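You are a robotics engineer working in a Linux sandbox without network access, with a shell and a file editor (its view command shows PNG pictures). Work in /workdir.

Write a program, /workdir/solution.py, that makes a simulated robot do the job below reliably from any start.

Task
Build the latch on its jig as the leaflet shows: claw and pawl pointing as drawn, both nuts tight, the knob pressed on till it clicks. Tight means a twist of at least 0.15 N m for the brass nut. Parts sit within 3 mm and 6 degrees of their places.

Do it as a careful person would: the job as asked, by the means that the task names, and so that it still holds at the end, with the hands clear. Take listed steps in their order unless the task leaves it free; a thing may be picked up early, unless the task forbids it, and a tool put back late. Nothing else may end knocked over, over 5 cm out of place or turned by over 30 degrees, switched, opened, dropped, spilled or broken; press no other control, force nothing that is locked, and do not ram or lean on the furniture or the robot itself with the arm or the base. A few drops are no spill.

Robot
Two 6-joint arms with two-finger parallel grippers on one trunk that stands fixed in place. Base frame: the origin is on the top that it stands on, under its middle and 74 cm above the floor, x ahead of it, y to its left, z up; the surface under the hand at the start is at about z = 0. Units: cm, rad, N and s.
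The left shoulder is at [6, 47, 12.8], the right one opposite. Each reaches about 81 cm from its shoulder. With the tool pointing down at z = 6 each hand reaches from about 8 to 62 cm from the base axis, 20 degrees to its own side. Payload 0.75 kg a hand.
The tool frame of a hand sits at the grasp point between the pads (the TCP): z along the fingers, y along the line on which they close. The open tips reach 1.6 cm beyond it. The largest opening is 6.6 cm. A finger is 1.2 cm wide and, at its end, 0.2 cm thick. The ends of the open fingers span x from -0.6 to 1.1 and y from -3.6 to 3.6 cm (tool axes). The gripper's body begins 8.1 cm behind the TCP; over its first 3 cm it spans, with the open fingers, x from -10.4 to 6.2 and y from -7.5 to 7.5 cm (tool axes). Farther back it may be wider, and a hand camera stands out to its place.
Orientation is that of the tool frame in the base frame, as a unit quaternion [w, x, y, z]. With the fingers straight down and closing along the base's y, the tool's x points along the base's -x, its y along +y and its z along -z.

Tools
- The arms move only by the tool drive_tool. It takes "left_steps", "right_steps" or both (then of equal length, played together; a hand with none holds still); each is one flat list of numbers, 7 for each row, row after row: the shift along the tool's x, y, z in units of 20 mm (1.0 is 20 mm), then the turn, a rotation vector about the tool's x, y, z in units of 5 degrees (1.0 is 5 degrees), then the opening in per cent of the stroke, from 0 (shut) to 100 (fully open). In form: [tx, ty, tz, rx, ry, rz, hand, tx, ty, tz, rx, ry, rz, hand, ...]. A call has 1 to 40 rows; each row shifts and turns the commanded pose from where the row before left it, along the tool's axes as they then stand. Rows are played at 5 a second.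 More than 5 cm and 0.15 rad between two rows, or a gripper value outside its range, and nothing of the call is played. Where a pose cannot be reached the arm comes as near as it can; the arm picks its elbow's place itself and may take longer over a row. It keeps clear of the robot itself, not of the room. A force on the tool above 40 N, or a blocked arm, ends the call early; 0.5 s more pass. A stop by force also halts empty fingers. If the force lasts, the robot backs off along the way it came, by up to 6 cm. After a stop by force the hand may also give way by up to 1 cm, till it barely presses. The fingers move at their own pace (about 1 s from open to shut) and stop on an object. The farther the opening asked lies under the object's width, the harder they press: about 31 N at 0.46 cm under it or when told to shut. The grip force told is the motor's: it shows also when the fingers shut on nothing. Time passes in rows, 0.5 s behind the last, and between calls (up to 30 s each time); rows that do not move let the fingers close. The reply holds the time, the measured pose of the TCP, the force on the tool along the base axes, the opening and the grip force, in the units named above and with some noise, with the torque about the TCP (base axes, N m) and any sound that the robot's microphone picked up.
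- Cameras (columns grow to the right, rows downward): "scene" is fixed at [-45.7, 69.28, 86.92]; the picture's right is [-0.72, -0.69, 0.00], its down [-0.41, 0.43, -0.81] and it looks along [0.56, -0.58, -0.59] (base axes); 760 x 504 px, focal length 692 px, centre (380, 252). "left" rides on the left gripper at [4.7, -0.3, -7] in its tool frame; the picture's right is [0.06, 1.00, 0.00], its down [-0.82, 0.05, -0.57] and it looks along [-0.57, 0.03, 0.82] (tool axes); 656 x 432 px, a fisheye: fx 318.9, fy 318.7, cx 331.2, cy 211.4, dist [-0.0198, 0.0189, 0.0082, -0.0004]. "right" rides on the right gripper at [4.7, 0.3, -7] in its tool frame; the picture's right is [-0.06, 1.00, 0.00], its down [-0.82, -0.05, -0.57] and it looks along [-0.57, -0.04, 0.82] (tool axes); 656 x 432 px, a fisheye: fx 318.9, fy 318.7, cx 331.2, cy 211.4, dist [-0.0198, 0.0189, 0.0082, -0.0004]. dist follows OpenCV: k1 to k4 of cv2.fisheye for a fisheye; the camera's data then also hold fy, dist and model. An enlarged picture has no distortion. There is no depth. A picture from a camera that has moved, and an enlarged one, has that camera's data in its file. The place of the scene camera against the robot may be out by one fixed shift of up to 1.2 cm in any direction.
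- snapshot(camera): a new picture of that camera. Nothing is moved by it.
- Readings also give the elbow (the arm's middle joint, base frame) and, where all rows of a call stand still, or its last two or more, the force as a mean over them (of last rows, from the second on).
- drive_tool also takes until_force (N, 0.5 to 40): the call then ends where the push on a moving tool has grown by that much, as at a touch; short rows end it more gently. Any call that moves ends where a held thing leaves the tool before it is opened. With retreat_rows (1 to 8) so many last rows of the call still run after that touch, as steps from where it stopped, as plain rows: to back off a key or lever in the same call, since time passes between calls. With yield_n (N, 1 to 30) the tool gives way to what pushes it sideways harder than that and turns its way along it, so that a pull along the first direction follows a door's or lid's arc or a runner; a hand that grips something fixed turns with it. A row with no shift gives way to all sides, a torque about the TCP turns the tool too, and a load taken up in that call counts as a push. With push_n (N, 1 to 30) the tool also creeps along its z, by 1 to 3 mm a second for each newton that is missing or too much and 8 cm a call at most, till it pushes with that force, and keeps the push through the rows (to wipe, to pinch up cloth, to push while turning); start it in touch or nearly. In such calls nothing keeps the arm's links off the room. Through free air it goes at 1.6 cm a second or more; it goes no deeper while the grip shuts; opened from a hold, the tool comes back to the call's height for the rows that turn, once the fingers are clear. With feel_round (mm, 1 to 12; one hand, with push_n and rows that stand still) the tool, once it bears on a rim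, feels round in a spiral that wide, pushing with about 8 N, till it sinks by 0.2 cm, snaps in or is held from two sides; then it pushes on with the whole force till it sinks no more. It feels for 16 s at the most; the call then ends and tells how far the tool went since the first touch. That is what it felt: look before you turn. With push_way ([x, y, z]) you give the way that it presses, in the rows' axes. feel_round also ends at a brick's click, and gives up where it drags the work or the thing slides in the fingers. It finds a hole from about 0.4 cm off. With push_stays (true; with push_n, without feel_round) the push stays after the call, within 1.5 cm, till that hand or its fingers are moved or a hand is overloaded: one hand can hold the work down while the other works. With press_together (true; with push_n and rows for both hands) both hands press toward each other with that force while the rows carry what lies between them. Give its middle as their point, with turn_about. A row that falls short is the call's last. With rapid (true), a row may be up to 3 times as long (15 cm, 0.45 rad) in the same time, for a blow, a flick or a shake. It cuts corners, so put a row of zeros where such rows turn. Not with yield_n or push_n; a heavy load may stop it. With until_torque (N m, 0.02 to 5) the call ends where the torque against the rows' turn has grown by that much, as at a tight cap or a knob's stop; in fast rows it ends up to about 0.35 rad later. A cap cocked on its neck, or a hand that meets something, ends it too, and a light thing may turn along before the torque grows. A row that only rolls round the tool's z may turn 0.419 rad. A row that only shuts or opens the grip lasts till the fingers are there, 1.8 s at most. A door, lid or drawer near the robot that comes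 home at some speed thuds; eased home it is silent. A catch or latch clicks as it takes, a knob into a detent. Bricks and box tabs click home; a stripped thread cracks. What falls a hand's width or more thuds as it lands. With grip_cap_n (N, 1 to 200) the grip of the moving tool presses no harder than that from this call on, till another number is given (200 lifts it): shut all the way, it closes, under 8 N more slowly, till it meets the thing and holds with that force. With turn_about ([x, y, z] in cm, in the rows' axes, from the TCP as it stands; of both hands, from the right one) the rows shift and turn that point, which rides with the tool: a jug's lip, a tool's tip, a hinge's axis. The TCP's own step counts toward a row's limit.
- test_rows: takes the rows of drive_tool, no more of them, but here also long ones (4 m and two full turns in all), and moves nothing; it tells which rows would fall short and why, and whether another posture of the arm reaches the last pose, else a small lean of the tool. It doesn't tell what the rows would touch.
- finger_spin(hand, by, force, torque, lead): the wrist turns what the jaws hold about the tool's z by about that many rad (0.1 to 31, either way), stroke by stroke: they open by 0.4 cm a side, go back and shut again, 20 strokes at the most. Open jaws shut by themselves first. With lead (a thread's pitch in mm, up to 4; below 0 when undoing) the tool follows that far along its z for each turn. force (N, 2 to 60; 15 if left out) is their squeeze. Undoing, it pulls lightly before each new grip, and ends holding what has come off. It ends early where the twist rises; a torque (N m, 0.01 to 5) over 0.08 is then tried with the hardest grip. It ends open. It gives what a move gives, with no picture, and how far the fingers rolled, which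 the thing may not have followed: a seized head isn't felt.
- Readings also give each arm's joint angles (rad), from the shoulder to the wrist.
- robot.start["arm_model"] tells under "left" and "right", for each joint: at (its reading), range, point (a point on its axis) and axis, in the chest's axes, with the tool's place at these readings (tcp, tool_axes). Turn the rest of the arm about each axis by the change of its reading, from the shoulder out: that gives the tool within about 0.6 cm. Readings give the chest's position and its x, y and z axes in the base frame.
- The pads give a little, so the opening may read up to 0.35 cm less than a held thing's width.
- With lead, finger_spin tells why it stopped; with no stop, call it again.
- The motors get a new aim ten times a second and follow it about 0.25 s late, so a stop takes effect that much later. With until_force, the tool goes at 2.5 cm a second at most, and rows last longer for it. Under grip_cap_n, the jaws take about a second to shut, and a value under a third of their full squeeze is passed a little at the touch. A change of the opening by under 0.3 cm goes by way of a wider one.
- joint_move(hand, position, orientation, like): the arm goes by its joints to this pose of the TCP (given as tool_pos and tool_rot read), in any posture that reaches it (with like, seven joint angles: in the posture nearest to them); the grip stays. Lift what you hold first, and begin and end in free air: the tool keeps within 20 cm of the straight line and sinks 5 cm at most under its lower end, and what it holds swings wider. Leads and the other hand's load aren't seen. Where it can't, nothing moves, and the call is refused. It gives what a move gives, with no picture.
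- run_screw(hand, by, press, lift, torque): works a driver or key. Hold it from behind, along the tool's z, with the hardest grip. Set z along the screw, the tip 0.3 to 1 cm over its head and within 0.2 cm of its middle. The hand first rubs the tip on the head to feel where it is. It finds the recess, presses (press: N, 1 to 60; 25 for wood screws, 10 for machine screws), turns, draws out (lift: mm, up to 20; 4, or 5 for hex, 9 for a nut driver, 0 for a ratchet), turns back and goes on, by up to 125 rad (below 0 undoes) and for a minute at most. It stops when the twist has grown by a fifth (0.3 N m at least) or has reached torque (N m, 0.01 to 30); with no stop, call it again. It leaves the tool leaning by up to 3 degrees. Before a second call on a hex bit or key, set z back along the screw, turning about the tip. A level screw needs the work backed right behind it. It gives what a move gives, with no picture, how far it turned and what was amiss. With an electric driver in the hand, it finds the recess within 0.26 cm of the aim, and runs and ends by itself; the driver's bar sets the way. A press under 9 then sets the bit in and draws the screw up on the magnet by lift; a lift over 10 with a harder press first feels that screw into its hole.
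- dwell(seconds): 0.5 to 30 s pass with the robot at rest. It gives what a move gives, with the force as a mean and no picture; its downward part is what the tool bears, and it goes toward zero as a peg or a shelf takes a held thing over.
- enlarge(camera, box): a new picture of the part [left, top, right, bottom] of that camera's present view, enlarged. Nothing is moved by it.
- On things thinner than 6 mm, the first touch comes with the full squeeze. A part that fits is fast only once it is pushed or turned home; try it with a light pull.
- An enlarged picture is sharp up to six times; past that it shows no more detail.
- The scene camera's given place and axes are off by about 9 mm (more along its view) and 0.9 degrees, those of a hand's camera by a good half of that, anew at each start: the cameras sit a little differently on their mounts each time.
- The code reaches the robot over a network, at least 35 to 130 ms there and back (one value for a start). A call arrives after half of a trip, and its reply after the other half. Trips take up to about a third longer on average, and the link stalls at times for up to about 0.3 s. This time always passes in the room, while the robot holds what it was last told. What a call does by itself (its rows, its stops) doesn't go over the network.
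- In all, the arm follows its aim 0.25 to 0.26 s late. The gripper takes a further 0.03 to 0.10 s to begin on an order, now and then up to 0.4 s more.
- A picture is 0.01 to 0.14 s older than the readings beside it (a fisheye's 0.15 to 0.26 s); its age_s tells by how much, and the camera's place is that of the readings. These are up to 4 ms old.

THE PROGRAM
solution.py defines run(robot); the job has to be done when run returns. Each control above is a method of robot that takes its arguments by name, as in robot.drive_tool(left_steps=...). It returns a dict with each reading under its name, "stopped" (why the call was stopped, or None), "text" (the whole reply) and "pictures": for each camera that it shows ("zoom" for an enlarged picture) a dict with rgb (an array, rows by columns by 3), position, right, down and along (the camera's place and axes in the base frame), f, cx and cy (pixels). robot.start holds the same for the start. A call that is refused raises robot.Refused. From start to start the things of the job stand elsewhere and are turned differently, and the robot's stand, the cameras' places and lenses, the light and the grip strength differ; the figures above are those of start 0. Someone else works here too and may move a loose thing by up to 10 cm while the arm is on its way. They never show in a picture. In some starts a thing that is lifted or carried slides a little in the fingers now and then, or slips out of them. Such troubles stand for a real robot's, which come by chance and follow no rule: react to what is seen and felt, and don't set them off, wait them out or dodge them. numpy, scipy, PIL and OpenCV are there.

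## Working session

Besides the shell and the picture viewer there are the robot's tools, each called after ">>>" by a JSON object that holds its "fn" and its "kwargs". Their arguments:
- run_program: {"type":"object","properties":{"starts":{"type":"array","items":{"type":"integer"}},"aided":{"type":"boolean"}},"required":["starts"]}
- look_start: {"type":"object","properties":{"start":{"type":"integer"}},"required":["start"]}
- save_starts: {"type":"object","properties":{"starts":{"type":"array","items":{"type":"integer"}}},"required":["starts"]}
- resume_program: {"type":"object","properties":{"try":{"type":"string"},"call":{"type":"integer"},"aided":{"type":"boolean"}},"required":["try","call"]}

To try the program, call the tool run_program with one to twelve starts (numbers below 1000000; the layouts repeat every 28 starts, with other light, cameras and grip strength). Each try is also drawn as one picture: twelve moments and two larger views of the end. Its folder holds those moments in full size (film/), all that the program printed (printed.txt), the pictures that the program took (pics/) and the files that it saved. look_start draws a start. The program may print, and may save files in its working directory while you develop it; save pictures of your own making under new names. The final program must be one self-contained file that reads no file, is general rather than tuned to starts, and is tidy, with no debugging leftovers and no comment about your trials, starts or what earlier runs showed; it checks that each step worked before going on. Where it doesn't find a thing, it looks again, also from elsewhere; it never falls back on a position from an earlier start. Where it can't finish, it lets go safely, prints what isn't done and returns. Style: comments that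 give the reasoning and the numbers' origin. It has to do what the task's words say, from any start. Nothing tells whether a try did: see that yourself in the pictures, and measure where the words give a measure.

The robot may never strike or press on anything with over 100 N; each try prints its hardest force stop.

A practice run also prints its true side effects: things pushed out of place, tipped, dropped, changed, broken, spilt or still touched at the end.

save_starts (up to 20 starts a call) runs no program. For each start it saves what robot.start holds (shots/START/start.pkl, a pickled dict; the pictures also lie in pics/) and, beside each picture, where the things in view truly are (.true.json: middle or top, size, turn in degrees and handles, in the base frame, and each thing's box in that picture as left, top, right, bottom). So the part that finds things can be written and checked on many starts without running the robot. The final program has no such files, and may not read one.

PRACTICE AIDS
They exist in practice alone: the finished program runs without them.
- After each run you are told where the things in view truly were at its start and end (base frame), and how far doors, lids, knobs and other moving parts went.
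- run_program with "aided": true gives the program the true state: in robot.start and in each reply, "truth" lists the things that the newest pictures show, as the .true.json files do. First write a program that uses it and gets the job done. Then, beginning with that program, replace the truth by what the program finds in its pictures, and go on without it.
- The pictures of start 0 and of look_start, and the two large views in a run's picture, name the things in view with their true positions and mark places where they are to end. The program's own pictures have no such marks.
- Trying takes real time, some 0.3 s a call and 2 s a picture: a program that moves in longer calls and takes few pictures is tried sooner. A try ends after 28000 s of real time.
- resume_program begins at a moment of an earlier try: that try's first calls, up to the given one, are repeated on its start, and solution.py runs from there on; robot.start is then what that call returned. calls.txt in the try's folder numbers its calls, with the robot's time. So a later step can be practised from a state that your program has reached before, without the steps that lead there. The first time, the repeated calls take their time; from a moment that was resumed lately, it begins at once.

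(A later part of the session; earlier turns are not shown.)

```bash
cd /workdir; for s in 0 1 2 4 5 6 7 8 9 10 14 20; do echo "== $s"; grep -E "RECOVER|STRAY|STRAIGHT|RELAY|!|END|Trace" runs/021_start$s/log.txt | grep -v "torque grew" | cut -c1-150 | head -14; done
```

```text
== 0
  158 STRAYED bolt 0.73 0.80
  162 STRAYED bolt 0.70 0.76
  179 STRAYED bolt 0.76 0.83
  217 STRAYED bolt 0.89 0.96
  336 RELAY pawl right 3.71 0.00 [195.8  11.6   0. ]
  384 STRAYED pawl 0.47 0.84
  423 STRAYED pawl 0.77 0.84
  437 STRAYED pawl 0.54 0.81
  457 STRAYED pawl 0.68 0.74
  495 STRAYED claw 0.73 0.86
  728   ! call 429 drive_tool stopped in row 3 (right hand): the held thing left the tool; the commanded pose is now the measured one | right joints a
  728 RECOVER Stopped('stopped in row 3 (right hand): the held thing left the tool; the commanded pose is now the measured one')
  760   ! call 452 drive_tool stopped in row 4 (right hand): the held thing left the tool; the commanded pose is now the measured one | right joints a
  760 RECOVER Missing('the nut is lost from sight')
== 1
  166 STRAYED bolt 0.80 0.88
  236 STRAYED bolt 0.79 0.84
  272 STRAYED bolt 0.81 0.85
  287 STRAYED bolt 0.80 0.85
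  303 STRAYED bolt 0.77 0.85
  344 RELAY bracket left 2.84 0.00 [175.26  21.55   0.  ]
  859 RECOVER Trouble('the left nut does not get tight')
  883 RECOVER Missing('the nut is lost from sight')
 1112 RECOVER Missing('the nut is lost from sight')
 1410 RECOVER Missing('the nut is lost from sight')
 1769 RELAY left nut right 1.04 0.00 [205.   0.   0.]
 1842 RECOVER Missing('the nut is lost from sight')
 2268 STRAYED nut 0.63 0.90
 2304 STRAYED nut 0.85 0.89
== 2
  138 STRAYED bolt 0.80 0.85
  153 STRAYED bolt 0.82 0.86
  232 STRAYED bolt 0.74 0.79
  250 STRAYED bolt 0.78 0.82
  351 STRAYED pawl 0.81 0.89
  409 STRAYED pawl 0.75 0.80
  569 RELAY left nut right 0.67 0.00 [205.   0.   0.]
  846 RECOVER Trouble('the left nut does not get tight')
  858 RECOVER Missing('the nut is lost from sight')
  875 RECOVER Missing('the nut is lost from sight')
  890 RECOVER Missing('the nut is lost from sight')
  905 RECOVER Missing('the nut is lost from sight')
  922 RECOVER Missing('the nut is lost from sight')
 1033 RECOVER Missing('the nut is lost from sight')
== 4
  121 STRAYED bolt 0.79 0.87
  125 STRAYED bolt 0.76 0.83
  133 STRAYED bolt 0.80 0.89
  141 STRAYED bolt 0.72 0.88
  185 STRAYED bolt 0.81 0.87
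  199 STRAYED bolt 0.82 0.88
  207 STRAYED bolt 0.81 0.89
  229 STRAYED bolt 0.85 0.90
  338 STRAYED bolt 0.79 0.85
  347 STRAYED bolt 0.81 0.89
  418 STRAYED bolt 0.85 0.89
  489 RECOVER Trouble('the right bolt does not go in')
  489 RECOVER Trouble('the left hand cannot reach along its way')
  489 RECOVER Trouble('the left hand cannot reach along its way')
== 5
  226 STRAYED bolt 0.82 0.86
  254 STRAYED bolt 0.79 0.87
  402 STRAYED pawl 0.70 0.74
  416 STRAYED pawl 0.69 0.74
  422 STRAYED pawl 0.67 0.73
  568 RECOVER Missing('the nut is lost from sight')
  864 RECOVER Trouble('the left nut does not get tight')
  878 RECOVER Missing('the nut is lost from sight')
 1120 RECOVER Trouble('the left nut does not get tight')
 1126 RECOVER Missing('the nut is lost from sight')
 1143 STRAYED nut 0.61 0.66
 1255 STRAYED nut 0.55 0.63
 1278 RECOVER Missing('the nut is lost from sight')
 1689 RELAY left nut right 0.76 0.00 [205.   0.   0.]
== 6
  142 STRAYED bolt 0.83 0.88
  185 STRAYED bolt 0.78 0.83
  268 STRAYED bracket 0.81 0.85
  335 STRAYED pawl 0.85 0.89
  374 RELAY claw right 1.45 0.11 [143.36  61.24   0.  ]
  420 STRAYED claw 0.84 0.89
  764   ! call 517 drive_tool stopped in row 12 (right hand): the arm was blocked (hand on something outside); the commanded pose is now the measured 
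  764 RECOVER Stopped('stopped in row 12 (right hand): the arm was blocked (hand on something outside); the commanded pose is now the measured one')
  904 RECOVER Missing('the knob is lost from sight')
  988   ! call 642 drive_tool None | right joints allow a turn about the tool's z of: [3.142, -2.793] / heard: snap / stops so far: 1
 1001 STRAYED pawl 0.84 0.89
 1022 END wall 2289 cpu 208
== 7
  167 STRAYED bolt 0.84 0.89
  276 STRAYED bolt 0.88 0.93
  352 RELAY bracket left 1.66 0.00 [175.26  46.55   0.  ]
  468 STRAYED pawl 0.78 0.87
  511 STRAYED pawl 0.87 0.92
  583 STRAYED strap 0.82 0.96
  746   ! call 440 drive_tool stopped in row 4 (right hand): the held thing left the tool; the commanded pose is now the measured one | right joints a
  746 RECOVER Stopped('stopped in row 4 (right hand): the held thing left the tool; the commanded pose is now the measured one')
  779   ! call 461 drive_tool stopped in row 4 (right hand): the held thing left the tool; the commanded pose is now the measured one | right joints a
  833 RELAY right nut left 0.77 0.11 [205.   0.   0.]
 1094   ! call 671 drive_tool None | right joints allow a turn about the tool's z of: [5.585, -0.349] / heard: snap
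 1102 STRAYED pawl 0.84 0.91
 1102 STRAIGHTEN pawl -4.05
 1153 END wall 2282 cpu 188
== 8
  250 STRAYED bolt 0.85 0.89
  885   ! call 494 drive_tool None | left joints allow a turn about the tool's z of: [5.236, -0.698] / heard: snap
  924 END wall 2053 cpu 162
== 9
  130 STRAYED bolt 0.71 0.91
  297 STRAYED bolt 0.90 0.94
  345   ! call 246 drive_tool stopped in row 10 (left hand): the held thing left the tool; the commanded pose is now the measured one | left joints al
  345 RECOVER Missing('the bracket is lost from sight')
  451 STRAYED pawl 0.87 0.92
  854 RECOVER Trouble('the left nut does not get tight')
  869 RECOVER Missing('the nut is lost from sight')
  898 RECOVER Trouble('the fingers did not close well on the nut')
  920 RECOVER Trouble('the fingers did not close well on the nut')
  944 RECOVER Trouble('the fingers did not close well on the nut')
  966 RECOVER Trouble('the fingers did not close well on the nut')
  990 RECOVER Trouble('the fingers did not close well on the nut')
 1134 STRAYED nut 0.63 0.71
 1149 RECOVER Missing('the nut is lost from sight')
== 10
  197 STRAYED bolt 0.86 0.93
  241 STRAYED bolt 0.85 0.90
  241 RECOVER Trouble('the left bolt does not sit right')
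  271 STRAYED bolt 0.83 0.94
  280 STRAYED bolt 0.88 0.92
  433 STRAYED bracket 0.79 0.95
  488 STRAYED pawl 0.53 0.95
  994 STRAYED knob 0.67 0.91
 1045 END wall 2237 cpu 182
== 14
  535 STRAYED claw 0.79 0.84
  620 RELAY left nut right 0.65 0.00 [205.   0.   0.]
  714 STRAYED nut 0.40 0.91
  914 RECOVER Trouble('the left nut does not get tight')
  931 STRAYED nut 0.59 0.66
  941 RECOVER Trouble('the fingers did not close well on the nut')
  953 STRAYED nut 0.55 0.63
  962 RECOVER Trouble('the fingers did not close well on the nut')
  974 STRAYED nut 0.62 0.66
  983 RECOVER Trouble('the fingers did not close well on the nut')
  997 RECOVER Missing('the nut is lost from sight')
 1034   ! call 566 drive_tool stopped in row 9 (left hand): the held thing left the tool; the commanded pose is now the measured one | left joints all
 1034 RECOVER Missing('the nut is lost from sight')
 1333 RECOVER Trouble('the left nut does not get tight')
== 20
   94 RELAY claw right 3.38 0.44 [166.64 113.76   0.  ]
  175 STRAYED bolt 0.85 0.89
  216 STRAYED bolt 0.89 0.95
  297 STRAYED bracket 0.54 0.94
  336   ! call 166 drive_tool stopped in row 3 (right hand): the force on the tool passed its limit at 40 N (the readings are from after the stop); th
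  336 RECOVER Stopped('stopped in row 3 (right hand): the force on the tool passed its limit at 40 N (the readings are from after the stop); the comma
  339   ! call 168 drive_tool stopped in row 7 (right hand): the force on the tool passed its limit at 40 N (the readings are from after the stop); th
  339 RECOVER Stopped('stopped in row 7 (right hand): the force on the tool passed its limit at 40 N (the readings are from after the stop); the comma
  341   ! call 170 drive_tool stopped in row 6 (right hand): the force on the tool passed its limit at 40 N (the readings are from after the stop); th
  341 RECOVER Stopped('stopped in row 6 (right hand): the force on the tool passed its limit at 40 N (the readings are from after the stop); the comma
  344   ! call 172 drive_tool stopped in row 5 (right hand): the force on the tool passed its limit at 43 N (the readings are from after the stop); th
  344 RECOVER Stopped('stopped in row 5 (right hand): the force on the tool passed its limit at 43 N (the readings are from after the stop); the comma
  346   ! call 174 drive_tool stopped in row 5 (right hand): the force on the tool passed its limit at 43 N (the readings are from after the stop); th
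  346 RECOVER Stopped('stopped in row 5 (right hand): the force on the tool passed its limit at 43 N (the readings are from after the stop); the comma
```

```bash
cd /workdir; f(){ echo "=== $1"; awk '/CHECKPOINT strap/{p=1} p' runs/021_start$1/log.txt | grep -vE "creep|miss| jig | bolt (ok|NO)" | head -$2 | cut -c1-170; }; f 1 48; f 2 60
```

```text
=== 1
  644 CHECKPOINT strap call 404 wall 1408 cpu 121 rss 214 MB
  644 PLAN left nut left 0.87 0.00 0.14
  661   v81 l nut ok sup 0.88 shown 1.00 sur 1 [-0.23  0.31  1.79] [-0.04  0.06  0.02] post 0.87 | true [-4.4 -2.4  0. ] yaw -0 tilt 0
  661 refound 0.19
  665   v82 l nut ok sup 0.95 shown 1.00 sur 5 [0.3  0.79 0.92] [-0.2   0.16  0.1 ] post 0.95 | true [-5.1 -3.1 -0. ] yaw 0 tilt 0
  672 grip nut 19.30 20.50 [ 0.25  1.97  1.13 -0.    0.   -0.  ]
  674   v83 l nut ok sup 0.95 shown 0.90 sur 4 [1.48 1.01 1.17] [ 0.16 -0.11  0.05] post 0.95 | true [-5.3 -1.5 -0.2] yaw 0 tilt 1
  674 load nut 19.30 [-0.04  1.81 -0.78] [-0.26  0.11 -0.15]
  677   v84 l nut ok sup 0.83 shown 0.92 sur 4 [0.31 0.41 0.2 ] [-0.27  0.11  0.11] post 0.86 | true [-5.9 -2.5 -0.2] yaw -0 tilt 0
  677 load nut 19.30 [0.19 0.24 0.08] [ 0.12 -0.27 -0.05]
  681   v85 l nut ok sup 0.90 shown 0.91 sur 1 [-0.2   0.21  0.53] [ 0.04 -0.27 -0.1 ] post 0.87 | true [-5.9 -2.9 -0. ] yaw 0 tilt 0
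  681 load nut 19.30 [-0.   -0.14 -0.08] [-0.26  0.04  0.1 ]
  685 down 5.69 [-0.45 -0.87 -0.36] [ 1.8 -2.3  2.1]
  686 down 3.69 [-0.25 -1.06  1.24] [ 0.5 -1.4  2. ]
  687 down 1.19 [-0.07 -0.22 -1.05] [ 1.9 -2.7  1.6]
  688 down 0.00 [ 0.11  0.1  -0.96] [-1.5  2.7  2.9]
  688   v86 l nut ok sup 0.90 shown 0.88 sur 0 [0.2  0.32 0.13] [-0.04  0.1  -0.05] post 0.89 | true [-5.7 -2.4 -0.3] yaw 0 tilt 1
  688 load nut 19.30 [0.2  0.19 0.08] [ 0.1  -0.03  0.05]
  688 heights [6.71]
  688 before release [ 0.19  0.17  6.71 -0.22  0.28 60.24]
  688 ROLL -2.75 2.55 -0.66
  691   ! call 433 drive_tool stopped in row 3 (left hand): the torque grew by the amount asked; the commanded pose is now the measured one | left joints allow a turn abo
  693 tighten [ 0.15  0.22 -0.03] [ 3.5 -4.7  2.5] -0.32
  694 tighten [ 0.14  0.2  -0.05] [ 2.6 -4.5  0.9] -0.27
  696 tighten [-0.12 -0.15 -0.02] [-7.1  9.5 -5.4] -0.23
  697 tighten [-0.14 -0.14 -0.04] [-6.8  9.4 -4.5] -0.19
  698 tighten [ 0.14  0.19 -0.06] [ 1.  -0.8 -0.4] -0.15
  700 tighten [-0.08 -0.12 -0.03] [-6.9  9.  -2.8] -0.11
  701 tighten [ 0.07  0.02 -0.03] [-1.8  2.3  0.5] -0.06
  702 tighten [ 0.04 -0.03  0.01] [ 1.5 -2.7  0.4] -0.03
  704 tighten [ 0.12 -0.01  0.02] [ 1.5 -3.7 -0.1] 0.02
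  705 tighten [ 0.13  0.   -0.01] [ 2.6 -3.5  0.8] 0.05
  705 stroke 0.71 -0.06 [ 0.13  0.   -0.01] [ 2.6 -3.5  0.8] 19.50
  714 stroke 5.99 0.00 [ 0.07 -0.02  0.01] [ 1.3 -2.6  0. ] 19.00
  725 stroke 11.27 0.00 [-0.13 -0.06 -0.03] [-0.2  1.8  0.5] 19.50
  736 stroke 16.56 0.00 [0.1  0.11 0.01] [ 6.  -8.2  0. ] 18.90
  746 stroke 21.85 0.00 [0.16 0.1  0.01] [ 2.2 -4.2  0.1] 19.20
  757 stroke 27.14 0.00 [ 0.13  0.07 -0.03] [-2.7  3.8  0.5] 18.90
  767 stroke 32.43 0.00 [-0.06  0.02  0.02] [-4.   4.7  0.5] 20.10
  778 stroke 37.72 0.00 [-0.01  0.01  0.01] [-5.7  6.7  0.1] 20.40
  788 stroke 43.00 0.00 [ 0.19  0.01 -0.03] [ 0.4 -0.8  2.2] 19.10
  799 stroke 48.28 0.00 [-0.17 -0.13  0.01] [-4.6  6.1 -2.5] 20.40
  810 stroke 53.56 0.00 [-0.11 -0.12 -0.04] [-5.5  8.6 -1.7] 20.50
  820 stroke 58.85 0.00 [-0.17 -0.07  0.  ] [ 0.7 -0.4 -0.3] 19.00
  831 stroke 64.13 0.00 [ 0.03 -0.1  -0.01] [ 2.5 -3.   1.3] 20.10
  841 stroke 69.41 0.00 [ 0.16  0.07 -0.01] [ 2.3 -3.   0.5] 20.40
  852 stroke 74.70 0.00 [0.12 0.16 0.02] [ 0.6 -1.1  0.2] 19.10
  859 RECOVER Trouble('the left nut does not get tight')
=== 2
  569 CHECKPOINT strap call 312 wall 1309 cpu 131 rss 214 MB
  569 RELAY left nut right 0.67 0.00 [205.   0.   0.]
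  588   v67 r nut ok sup 0.90 shown 1.00 sur 1 [0.19 1.36 0.72] [ 0.06  0.04 -0.  ] post 0.89 | true [ 1.5 -0.1  0. ] yaw 0 tilt 0
  588 refound 1.07
  592   v68 r nut ok sup 0.90 shown 1.00 sur 3 [-0.06  0.27 -0.53] [-0.02  0.14 -0.01] post 0.90 | true [ 1.6 -0.4  0.1] yaw 0 tilt 0
  598 grip nut 20.30 20.50 [-0.07 -0.64  1.94  0.   -0.    0.  ]
  601   v69 r nut ok sup 0.91 shown 0.97 sur 1 [-0.66  0.42  0.57] [-0.4   0.47  0.38] post 0.90 | true [ 1.8 -0.2  0.1] yaw 0 tilt 0
  601 load nut 20.30 [ 0.18 -0.68 -0.18] [ 0.47 -0.41 -0.38]
  608   v70 r nut ok sup 0.90 shown 0.96 sur 2 [-0.29 -0.18  0.19] [-0.05 -0.21  0.24] post 0.89 | true [ 2.3  1.4 -0.8] yaw -0 tilt 1
  608 load nut 20.30 [ 0.08  0.22 -0.03] [ 0.2   0.04 -0.24]
  618   v71 r nut ok sup 0.87 shown 1.00 sur 3 [0.94 0.24 1.91] [ 0.09 -0.03 -0.  ] post 0.84 | true [ 3.1  0.5 -0. ] yaw -0 tilt 0
  618 PLAN left nut left 0.50 0.00 0.19
  634   v72 l nut ok sup 0.90 shown 1.00 sur 1 [-1.06  1.45  1.17] [0.01 0.09 0.  ] post 0.88 | true [ 3.8 -0.6 -0. ] yaw -0 tilt 0
  634 refound 1.09
  638   v73 l nut ok sup 0.90 shown 1.00 sur 1 [-0.12  0.4   0.98] [0.02 0.09 0.01] post 0.89 | true [ 3.8 -0.7 -0.1] yaw 0 tilt 0
  644 grip nut 20.20 20.50 [ 0.52 -0.4  -0.35  0.01 -0.    0.  ]
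  647   v74 l nut ok sup 0.93 shown 0.94 sur 1 [-0.28 -0.08  0.65] [-0.4   0.19 -0.01] post 0.93 | true [ 2.7 -0.4 -0.5] yaw -0 tilt 1
  647 load nut 20.20 [-0.17 -0.28 -0.31] [ 0.29 -0.34  0.01]
  650   v75 l nut ok sup 0.89 shown 0.94 sur 2 [-0.5   0.29  0.48] [-0.11 -0.21 -0.06] post 0.87 | true [ 3.  -1.1 -0.7] yaw -0 tilt 0
  650 load nut 20.20 [ 0.25 -0.1   0.09] [-0.08 -0.26  0.18]
  654   v76 l nut ok sup 0.89 shown 0.94 sur 0 [-0.17  0.24  0.59] [-0.04  0.01  0.06] post 0.88 | true [ 3.  -0.5 -0.6] yaw 0 tilt 1
  654 load nut 20.20 [ 0.03  0.08 -0.11] [ 0.03 -0.03 -0.05]
  659 down 5.68 [-0.92  0.52  1.52] [-2.7  2.7  0. ]
  660 down 3.68 [-0.46 -0.55  2.96] [-0.3 -0.7  2.4]
  662 down 1.18 [-0.07 -0.95  3.55] [ 0.3 -1.1  2.4]
  662   v77 l nut ok sup 0.90 shown 0.92 sur 0 [-0.12 -0.02  0.47] [0.12 0.06 0.15] post 0.88 | true [ 2.3 -1.  -0.3] yaw -0 tilt 1
  662 load nut 20.10 [-0.08 -0.08 -0.15] [-0.04  0.13 -0.14]
  662 heights [13.7]
  667   v78 l nut ok sup 0.88 shown 0.93 sur 2 [-0.25  0.17 -0.09] [-0.04 -0.24 -0.05] post 0.88 | true [ 2.4 -0.5 -0.7] yaw 0 tilt 0
  667 load nut 20.10 [ 0.2  -0.04  0.13] [-0.14 -0.19  0.05]
  672 down 5.68 [ 1.24 -0.56 -0.47] [0.4 0.5 2.2]
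  673 down 3.68 [ 1.23 -0.46  0.63] [0.1 0.3 2.9]
  674 down 1.18 [ 1.44 -0.81  2.1 ] [ 1.  -0.2  2.5]
  675 down 0.00 [ 1.42 -0.61  0.87] [-0.4 -0.3  2. ]
  675   v79 l nut ok sup 0.89 shown 0.92 sur 0 [-0.12  0.15  0.65] [ 0.05 -0.07  0.01] post 0.87 | true [ 2.7 -0.9 -0.4] yaw -0 tilt 0
  675 load nut 20.10 [-0.04  0.04 -0.22] [-0.08 -0.02 -0.01]
  675 heights [8.85]
  675 before release [  0.62   0.75   8.85   0.55  -0.05 -60.  ]
  675 ROLL -2.75 2.55 0.08
  679   ! call 440 drive_tool stopped in row 4 (left hand): the torque grew by the amount asked; the commanded pose is now the measured one | left joints allow a turn abo
  681 tighten [-0.13 -0.12  0.02] [-5.6  6.3 -3.4] 0.73
  683 tighten [ 0.19  0.23 -0.01] [ 0.9 -1.1 -1. ] 0.77
  684 tighten [ 0.15  0.15 -0.03] [ 3.2 -3.7  2.5] 0.81
  686 tighten [ 0.1  -0.02 -0.03] [ 0.9 -0.5 -0.4] 0.84
  687 tighten [ 0.06 -0.06 -0.13] [-1.9  1.7 -2.2] 0.88
  688 tighten [ 0.18  0.03 -0.09] [ 0.8 -0.6  0. ] 0.92
  690 tighten [-0.08 -0.18 -0.26] [-3.7  5.1 -2.5] 0.95
  691 tighten [ 0.01 -0.16 -0.32] [-2.1  3.2 -2.4] 0.98
  692 tighten [0.1  0.18 0.01] [ 0.8 -1.1 -0.6] 1.06
  694 tighten [-0.09 -0.1  -0.01] [-2.8  3.1 -0.7] 1.10
  694 stroke 1.02 -0.06 [-0.09 -0.1  -0.01] [-2.8  3.1 -0.7] 19.60
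  703 stroke 6.29 0.00 [-0.08 -0.03 -0.01] [ 0.7 -1.1  0.6] 19.20
  714 stroke 11.57 0.00 [-0.13 -0.12  0.01] [ 0.8 -1.  -0.6] 19.00
  724 stroke 16.85 0.00 [-0.12 -0.13  0.  ] [-2.5  2.1  0.5] 20.10
  735 stroke 22.14 0.00 [-0.16 -0.07  0.07] [-3.1  2.5 -0.5] 20.10
  745 stroke 27.42 0.00 [0.09 0.15 0.02] [-1.3  1.   1. ] 19.00
  756 stroke 32.70 0.00 [-0.08 -0.1  -0.04] [-0.9  2.3  2.1] 19.00
  766 stroke 37.98 0.00 [-0.05  0.01  0.  ] [0.3 0.5 7.1] 20.40
  777 stroke 43.26 0.00 [ 0.18  0.1  -0.01] [ 0.6 -0.8  4. ] 20.50
  787 stroke 48.55 0.00 [0.01 0.08 0.01] [-1.  -0.1  0.7] 18.90
```

```bash
cd /workdir; ls; wc -l src/*.py dev/*.py; cat mk.sh
```

```text
__pycache__
dev
mk.sh
old
pics
runs
shots
solution.py
src
start0
view
   206 src/a_geom.py
   101 src/b_shapes.py
   276 src/c_view.py
   289 src/d_arm.py
   136 src/e_filter.py
   143 src/f_room.py
   213 src/g_find.py
   128 src/h_plan.py
   118 src/i_hands.py
   384 src/j_job.py
    10 dev/a1.py
    18 dev/an1.py
    21 dev/an2.py
    33 dev/an3.py
    17 dev/an4.py
    19 dev/an5.py
    12 dev/an6.py
     9 dev/an7.py
    49 dev/ba.py
    10 dev/ba1.py
    11 dev/ba2.py
    27 dev/ba3.py
    13 dev/ba4.py
    58 dev/ba5.py
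    54 dev/base0.py
    27 dev/exp10.py
    19 dev/exp11.py
    66 dev/exp2.py
    41 dev/exp3.py
    29 dev/exp4.py
    10 dev/exp5.py
    12 dev/exp6.py
    21 dev/exp7.py
    26 dev/exp8.py
    47 dev/exp9.py
     7 dev/f1.py
    12 dev/f2.py
    59 dev/f3.py
     7 dev/full.py
    16 dev/lf.py
    80 dev/log.py
    20 dev/m1.py
    12 dev/mv.py
    16 dev/rect.py
    15 dev/sv.py
    11 dev/t1.py
    24 dev/t2.py
    31 dev/t3.py
    35 dev/t4.py
    17 dev/t5.py
     7 dev/t6.py
    28 dev/t7.py
    19 dev/t8.py
     9 dev/u.py
    20 dev/vis.py
  3098 total
#!/bin/bash
# usage: mk.sh [extra files]; builds solution.py
cd /workdir; cat src/[a-z]_*.py "$@" > solution.py; python3 -m py_compile solution.py && wc -l solution.py
```

```bash
cd /workdir; cat src/j_job.py
```

```text
# ----------------------------------------------------------------------------------------------
# The latch, in the leaflet's order.
# ----------------------------------------------------------------------------------------------
BOLT_TIPS = POCKET_FLOOR + BOLT_LENGTH
LEVER_LEVEL = JIG_TOP + SHEET
NUT_LEVEL = LEVER_LEVEL + LEVER + STRAP
THREAD = 7.6  # a nut slips over the bolt's end down to this height over its seat; six turns do the rest
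TIGHT = 0.15  # N m


class Step(NamedTuple):
    name: str
    kind: str
    seat: np.ndarray  # the part's place on the jig
    entry: float      # how far over its place it meets the pocket or the pins
    pins: tuple = ()  # the steps that put in what it goes over
    drop: float = 0.0  # it is let go this far over its place


def seat(x, y, z, degrees=0.0):
    return shift(x, y, z) @ turn('z', degrees)


STEPS = [
    Step('left bolt', 'bolt', seat(*PIVOTS[0], POCKET_FLOOR), JIG_TOP - POCKET_FLOOR),
    Step('right bolt', 'bolt', seat(*PIVOTS[1], POCKET_FLOOR), JIG_TOP - POCKET_FLOOR),
    Step('bracket', 'bracket', seat(0, 0, JIG_TOP), BOLT_TIPS - JIG_TOP, ('left bolt', 'right bolt')),
    Step('pawl', 'pawl', seat(*PIVOTS[0], LEVER_LEVEL, -0.8), BOLT_TIPS - LEVER_LEVEL, ('left bolt',)),
    Step('claw', 'claw', seat(*PIVOTS[1], LEVER_LEVEL), BOLT_TIPS - LEVER_LEVEL, ('right bolt',)),
    Step('strap', 'strap', seat(0, 0, LEVER_LEVEL + LEVER, 5.87), BOLT_TIPS - LEVER_LEVEL - LEVER,
         ('left bolt', 'right bolt'), drop=3.0),
    Step('left nut', 'nut', seat(*PIVOTS[0], NUT_LEVEL), BOLT_TIPS - NUT_LEVEL, ('left bolt',), drop=THREAD),
    Step('right nut', 'nut', seat(*PIVOTS[1], NUT_LEVEL), BOLT_TIPS - NUT_LEVEL, ('right bolt',), drop=THREAD),
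    Step('knob', 'knob', seat(*PIVOTS[0] + PIN, LEVER_LEVEL + LEVER), PIN_TOP - LEVER, ('pawl',)),
]
# The middles of each part's holes (of a bolt's head), and how far off they may be as they go down.
HOLES = {kind: [(0, 0, 0)] for kind in GRIPS} | {
    'bracket': np.insert(PIVOTS, 2, 0, axis=1), 'strap': [(-34.2, 0, 0), (34.2, 0, 0)]}
CATCH = {'bolt': 0.5, 'bracket': 1.4, 'pawl': 1.3, 'claw': 1.3, 'strap': 1.0, 'nut': 1.0, 'knob': 0.6}
ASKEW = (3, 3, 7), (8, 8, 10)  # how a part may lie that has not gone home (mm and degrees)
FASTENING_GRIPS = {'nut': coaxial(8, 20.5), 'knob': GRIPS['knob']}


class Builder(Hands):
    def __init__(self, robot):
        super().__init__(robot)
        self.fitted, self.last_seen = {}, np.array([300.0, 0, 0])

    def place_of(self, step):
        """The part's place on the jig, going by where the tips of its pins are seen to be."""
        pins = [self.fitted.get(name) for name in step.pins]
        if not pins or None in pins:
            return step.seat
        tips = np.array([apply(pin.local, (*PIN, PIN_TOP) if pin.kind == 'pawl' else (0, 0, BOLT_LENGTH))
                         for pin in pins])
        degrees = yaw_of(step.seat)
        if len(pins) == 2:
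            degrees += math.degrees(math.atan2(*(tips[1] - tips[0])[1::-1]) - math.atan2(*PIVOTS[1][::-1]))
        return seat(*tips.mean(0)[:2], step.seat[2, 3], degrees)

    def goals(self, step):
        """The poses in which the part may be let go, with their costs."""
        place = self.jig.T @ raised(self.place_of(step), step.drop)
        goals = [(0.0, place @ turn('z', angle)) for angle in twins(step.kind)]
        if step.kind == 'bracket':
            # Its flange leans the hand towards the leaflet; tipping it forwards gives the hand room.
            goals += [(degrees / 6, raised(place, 6) @ turn('x', degrees)) for degrees in (6, 12)]
        return goals

    def loose(self, kind):
        return [thing for thing in self.known(kind) if thing not in self.fitted.values()]

    def relay(self, thing, step):
        """Move a part to a free place on the table, from where it can be fitted."""
        plan = self.plan_relay(thing, self.goals(step))
        if not plan:
            raise Trouble(f'no grip is free for the {step.kind}')
        note('RELAY', step.name, plan.arm.side, plan.cost, plan.grip.cost, plan.goal[:3, 3])
        self.pick(thing, plan.arm, plan.grip)
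        self.set_down(plan.arm, plan.goal)

    def fetch(self, step):
        """Take up a part for this step, by way of a free place on the table if no one grip will do."""
        for _ in range(3):
            things = self.loose(step.kind)
            if not things:
                raise Trouble(f'the {step.name} is not to be found')
            # One that lies on the jig is in the way, so it comes first.
            things = [thing for thing in things if thing.holder is self.jig] or things
            plans = [(self.plan(thing, thing.T, self.goals(step), FITTING_GRIPS[step.kind]), thing) for thing in things]
            direct = [pair for pair in plans if pair[0]]
            if direct:
                plan, thing = min(direct, key=lambda pair: pair[0].cost)
                note('PLAN', step.name, plan.arm.side, plan.cost, plan.grip.cost, tilt_of(plan.goal))
                self.pick(thing, plan.arm, plan.grip)
                return plan
            self.relay(things[0], step)
        raise Trouble(f'no grip suits the {step.kind}')

    def heights(self, thing, step):
        """How far each of the part's holes is over its place."""
        return apply(inv(self.jig.T) @ thing.T, HOLES[step.kind])[:, 2] - step.seat[2, 3]

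    @staticmethod
    def lower(arm, tool, entry):
        """Go down to the tool's pose, in short steps past the entry; stop and ease off if the part is held back."""
        first = [height for height in entry - np.array([0, 2, 4.5, 7.5]) if height > 1]
        for height in first + list(np.linspace(first[-1], 0, math.ceil(first[-1] / 6) + 1)[1:]):
            arm.follow(arm.line(raised(tool, height), 2), rest=1)
            behind = apart(arm.T, raised(tool, height), FINGERTIPS)[:, 2].mean()
            note('down', height, apart(arm.T, raised(tool, height), FINGERTIPS).mean(0), arm.force)
            if behind > 3:
                return arm.follow(arm.line(raised(tool, height + behind), 4), rest=1)
            if height < entry - 4:
                arm.learn_lag(0.3)

    def insert(self, step, plan):
        """Put the held part into its pocket or over its pins.

        The joints stick and slip by about as much as the fit allows, so this is tried till it goes in.
        The part is lifted for each new try: dragged over the rim, it would swing in the fingers.
        """
        arm, thing = plan.arm, plan.arm.load
        variant = inv(self.jig.T @ self.place_of(step)) @ plan.goal
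        entry = step.entry - variant[2, 3]
        around = [self.jig] + [self.fitted[name] for name in step.pins]

        def tool(height=0.0):
            return raised(self.jig.T @ self.place_of(step) @ variant, height) @ inv(thing.local)

        def lined_up(catch):
            for mm in (5, 3.5, 2.5, 1.5):
                if not self.creep(arm, tool(entry), [mm]):
                    return False
                miss = apart(arm.T @ thing.local, tool() @ thing.local, HOLES[step.kind])[:, :2]
                note('miss', np.linalg.norm(miss, axis=1))
                if mm < 3 and np.linalg.norm(miss, axis=1).max() < catch:
                    return True
            return False

        self.travel(arm, arm.joints_for(tool(entry + 14), slack=0.09))
        self.check_load(arm, around)
        for attempt in range(16):
            self.creep(arm, tool(entry), (9.5, 7))
            self.check_load(arm, around)
            if lined_up(CATCH[step.kind] + 0.15 * attempt):
                self.lower(arm, tool(), entry)
                self.check_load(arm, [self.jig], touched=True)
                note('heights', self.heights(thing, step))
                if self.heights(thing, step).max() < step.entry - 3.5:
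                    return
            arm.follow(arm.line(tool(entry + 12), 5))
        raise Trouble(f'the {step.name} does not go in')

    def settle(self, step, thing):
        """From now on expect the part on the jig, in its place."""
        angle = min(twins(step.kind), key=lambda a: abs(wrap(yaw_of(thing.local) - yaw_of(step.seat) - a)))
        self.filter.put(thing, self.jig, self.place_of(step) @ turn('z', angle), (1, 1, 1.5), (2, 2, 3))

    def sits_right(self, step, thing):
        aside = apart(thing.local, step.seat, np.mean(HOLES[step.kind], axis=0))[:2]
        note('INSPECT', step.name, aside, self.heights(thing, step), tilt_of(thing.local), wrap(yaw_of(thing.local) - yaw_of(step.seat), KINDS[step.kind].period or 1e-9))
        return np.abs(self.heights(thing, step)).max() < 2.5 and np.linalg.norm(aside) < 4 and tilt_of(thing.local) < 5

    # --- The nuts

    def free_roll(self, arm, nut):
        """Between which angles of the last joint the open hand can turn round the nut."""
        obstacles, ends = self.obstacles(arm, ignore=[nut, self.fitted['strap']] + self.known('bolt')), []
        for limit in (-2.75, 2.55):  # short of the joint's range, which leaves room for the last tightening
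            angles = np.linspace(arm.wanted[5], limit, 20)
            free = [self.gap(arm, np.r_[arm.wanted[:5], angle], obstacles, 19, 29) > 0 for angle in angles[1:]]
            ends.append(angles[(free + [False]).index(False)])
        return ends

    @staticmethod
    def tighten(arm):
        """Turn on in small steps; returns the largest twist (N m) that the nut has borne."""
        most = 0.0
        for _ in range(10):
            arm.roll(min(arm.wanted[5] + 0.04, HIGHEST[5]), step=0.021, rest=2)
            most = max(most, -arm.torque @ arm.T[:3, 2])
            note('tighten', arm.torque, arm.force, arm.q[5])
            if most > 2.3 * TIGHT:
                break
        return most - 0.08  # the wrist's own friction is in the reading

    def screw_on(self, step, arm):
        """Run the nut down stroke by stroke. The wrist alone turns, so the hand stays over the bolt."""
        nut = arm.load
        low, high = self.free_roll(arm, nut)
        note('ROLL', low, high, arm.wanted[5])
        arm.follow(arm.line(raised(arm.pose_at(arm.wanted), -1), 1))  # a light press lets the thread take
        turned_by = 0.0
        while turned_by < 70 and high - low > 1:
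            start, twisted = arm.q[5], 0.0
            try:
                arm.roll(high, until_torque=TIGHT + 0.05)
            except Stopped:
                twisted = self.tighten(arm)
            turned_by += arm.q[5] - start
            note('stroke', turned_by, twisted, arm.torque, arm.force, arm.opening)
            if arm.load:
                self.let_go(arm, self.jig, spare=9)
            else:
                arm.set_opening(29)
            if twisted > TIGHT:
                return
            arm.roll(low)
            # The fingertips keep 8 mm over the strap, which clears the bracket's hook.
            axis = self.jig.T @ self.place_of(step) @ shift(0, 0, 8 + TIP)
            self.creep(arm, axis @ turn('z', yaw_of(inv(axis) @ arm.T @ DOWN)) @ DOWN, [0])
            arm.set_opening(0)
            if not 16 < arm.opening < 23:
                arm.set_opening(29)
                raise Missing(nut)
        raise Trouble(f'the {step.name} does not get tight')

    # --- The knob

    def press_on(self, arm):
        """Press harder by stages till the knob clicks, staying well under the arm's limit of 40 N."""
        for push in (2, 5, 8, 11):
            if arm.clicked or arm.force[2] > 26:
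                break
            arm.follow([arm.wanted], push=push, rest=2)
            note('push', push, arm.force, arm.clicked)
        arm.follow([arm.wanted], rest=1)

    # --- Step by step

    def on_its_pin(self, step):
        """The loose part, if any, that is already on the way down to this step's place."""
        for thing in self.loose(step.kind):
            aside = apart(inv(self.jig.T) @ thing.T, step.seat, np.mean(HOLES[step.kind], axis=0))
            if np.linalg.norm(aside[:2]) < 4 and -4 < aside[2] < step.entry - 2:
                return thing
        return None

    def fit(self, step):
        thing = self.on_its_pin(step)
        if thing and step.kind in ('nut', 'knob'):
            # It may be fast already, and lifting it would lift the latch: go on from where it is.
            plan = self.plan(thing, thing.T, [(0.0, thing.T)], FASTENING_GRIPS[step.kind])
            if not plan:
                raise Trouble(f'no grip is free for the {step.name}')
            plan.arm.clicked = False
            self.take_hold(thing, plan.arm, plan.grip)
        else:
            plan = self.fetch(step)
            plan.arm.clicked = False
            self.insert(step, plan)
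        arm, thing = plan.arm, plan.arm.load
        note('before release', twist(inv(self.jig.T @ step.seat) @ thing.T) * [1, 1, 1, 57.3, 57.3, 57.3])
        if step.kind == 'knob':
            self.press_on(arm)
        if step.kind == 'nut':
            self.screw_on(step, arm)
        else:
            self.let_go(arm, self.jig)
        self.settle(step, thing)
        self.back_out(arm, RISE[step.kind])
        if not (self.look(arm, thing, [self.jig], ASKEW) or self.look_again(thing, ASKEW)):
            raise Missing(thing)
        if not self.sits_right(step, thing):
            raise Trouble(f'the {step.name} does not sit right')
        self.fitted[step.name] = thing

    def straighten(self, step):
        """Turn a lever about its bolt till it points as drawn, within half of the 6 degrees allowed."""
        lever = self.fitted[step.name]
        for _ in range(3):
            error = wrap(yaw_of(lever.local) - yaw_of(step.seat))
            if abs(error) < 3:
                return
            note('STRAIGHTEN', step.name, error)
            handle = self.fitted.get('knob', lever) if step.kind == 'pawl' else lever
            swing = lever.T @ turn('z', -error) @ inv(lever.T)
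            plan = self.plan(handle, handle.T, [(0.0, swing @ handle.T)], FITTING_GRIPS[handle.kind])
            if not plan:
                break
            self.take_hold(handle, plan.arm, plan.grip)
            plan.arm.follow(plan.arm.line(swing @ plan.arm.pose_at(plan.arm.wanted), 1), rest=2)
            self.let_go(plan.arm, self.jig)
            self.back_out(plan.arm, RISE[handle.kind])
            self.settle(step, lever)
            self.filter.loosen(lever, 0.1, (0, 0, abs(error)), about=(0, 0, 0))
            self.look_again(lever, ASKEW)
        if abs(wrap(yaw_of(lever.local) - yaw_of(step.seat))) > 5:
            raise Trouble(f'the {step.name} does not point as drawn')

    def clear_the_way(self):
        """Move the parts that the bracket's flange would put out of reach, while it is not on yet."""
        for step in STEPS[3:]:
            for thing in self.loose(step.kind):
                if np.linalg.norm(thing.middle() - self.jig.middle()) > 200:
                    continue
                (bracket,) = self.known('bracket')
                lying, bracket.local = bracket.local, self.jig.T @ STEPS[2].seat
                free = self.plan(thing, thing.T, [(0.0, thing.T)], GRIPS[step.kind])
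                bracket.local = lying
                if not free:
                    self.relay(thing, step)

    def check(self):
        """A last look over the whole latch; the levers are free to turn, so they may have been nudged."""
        for step in STEPS:
            if step.kind in ('pawl', 'claw'):
                self.filter.loosen(self.fitted[step.name], 0.3, (0.3, 0.3, 3), about=(0, 0, 0))
                if not self.look_again(self.fitted[step.name], ASKEW):
                    raise Trouble(f'the {step.name} cannot be made out')
                self.straighten(step)
        wrong = [step.name for step in STEPS if not self.sits_right(step, self.fitted[step.name])]
        if wrong:
            raise Trouble(f'out of place: {", ".join(wrong)}')

    def recover(self, trouble):
        """Get the hands clear and empty and all parts found again, so that a step can begin anew."""
        note('RECOVER', repr(trouble))
        lost = trouble.thing if isinstance(trouble, Missing) else None
        if lost in self.things and lost not in self.fitted.values():
            self.last_seen = lost.middle()
            self.things.remove(lost)
        for arm in self.arms:
            if arm.load and arm.load not in self.things:
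                arm.load = None
            elif arm.load and arm.load in self.fastened():
                self.let_go(arm, self.jig)
            if arm.T[2, 3] < 100:
                arm.forget_aim()
                arm.follow(arm.line(raised(arm.T, 40) if arm.load else arm.T @ shift(0, 0, -40), 5), rest=2)
            if arm.load:
                self.put_away(arm)
            if arm.opening < 10:
                arm.set_opening(STROKE)
        if self.jig:
            self.find_parts(self.last_seen)

    def fastened(self):
        """The parts that must not be lifted."""
        return [*self.fitted.values()] + [self.on_its_pin(step) for step in STEPS if step.kind in ('nut', 'knob')]

    def persist(self, action, *arguments):
        trouble = None
        for _ in range(8):
            try:
                if trouble:
                    self.recover(trouble)
                return action(*arguments)
            except Trouble as new:
                trouble = new
        raise trouble

    def build(self):
        self.persist(self.get_bearings)
        checkpoint(self, 'bearings')
        with contextlib.suppress(Trouble):  # what cannot be moved now may yet be reached later
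            self.persist(self.clear_the_way)
        for step in STEPS:
            self.persist(self.fit, step)
            if step.kind in ('pawl', 'claw'):
                self.persist(self.straighten, step)
            checkpoint(self, step.name)
        self.persist(self.check)

    def withdraw(self):
        for arm in self.arms:
            arm.set_opening(max(arm.opening, 20))
            self.park(arm)


def run(robot):
    builder = Builder(robot)
    try:
        builder.build()
    except Trouble as trouble:
        left = [step.name for step in STEPS if step.name not in builder.fitted]
        print(f'Not done: {trouble}. Not fitted: {", ".join(left) or "nothing"}.')
        with contextlib.suppress(Trouble):
            builder.recover(trouble)
    with contextlib.suppress(Trouble):
        builder.withdraw()
```

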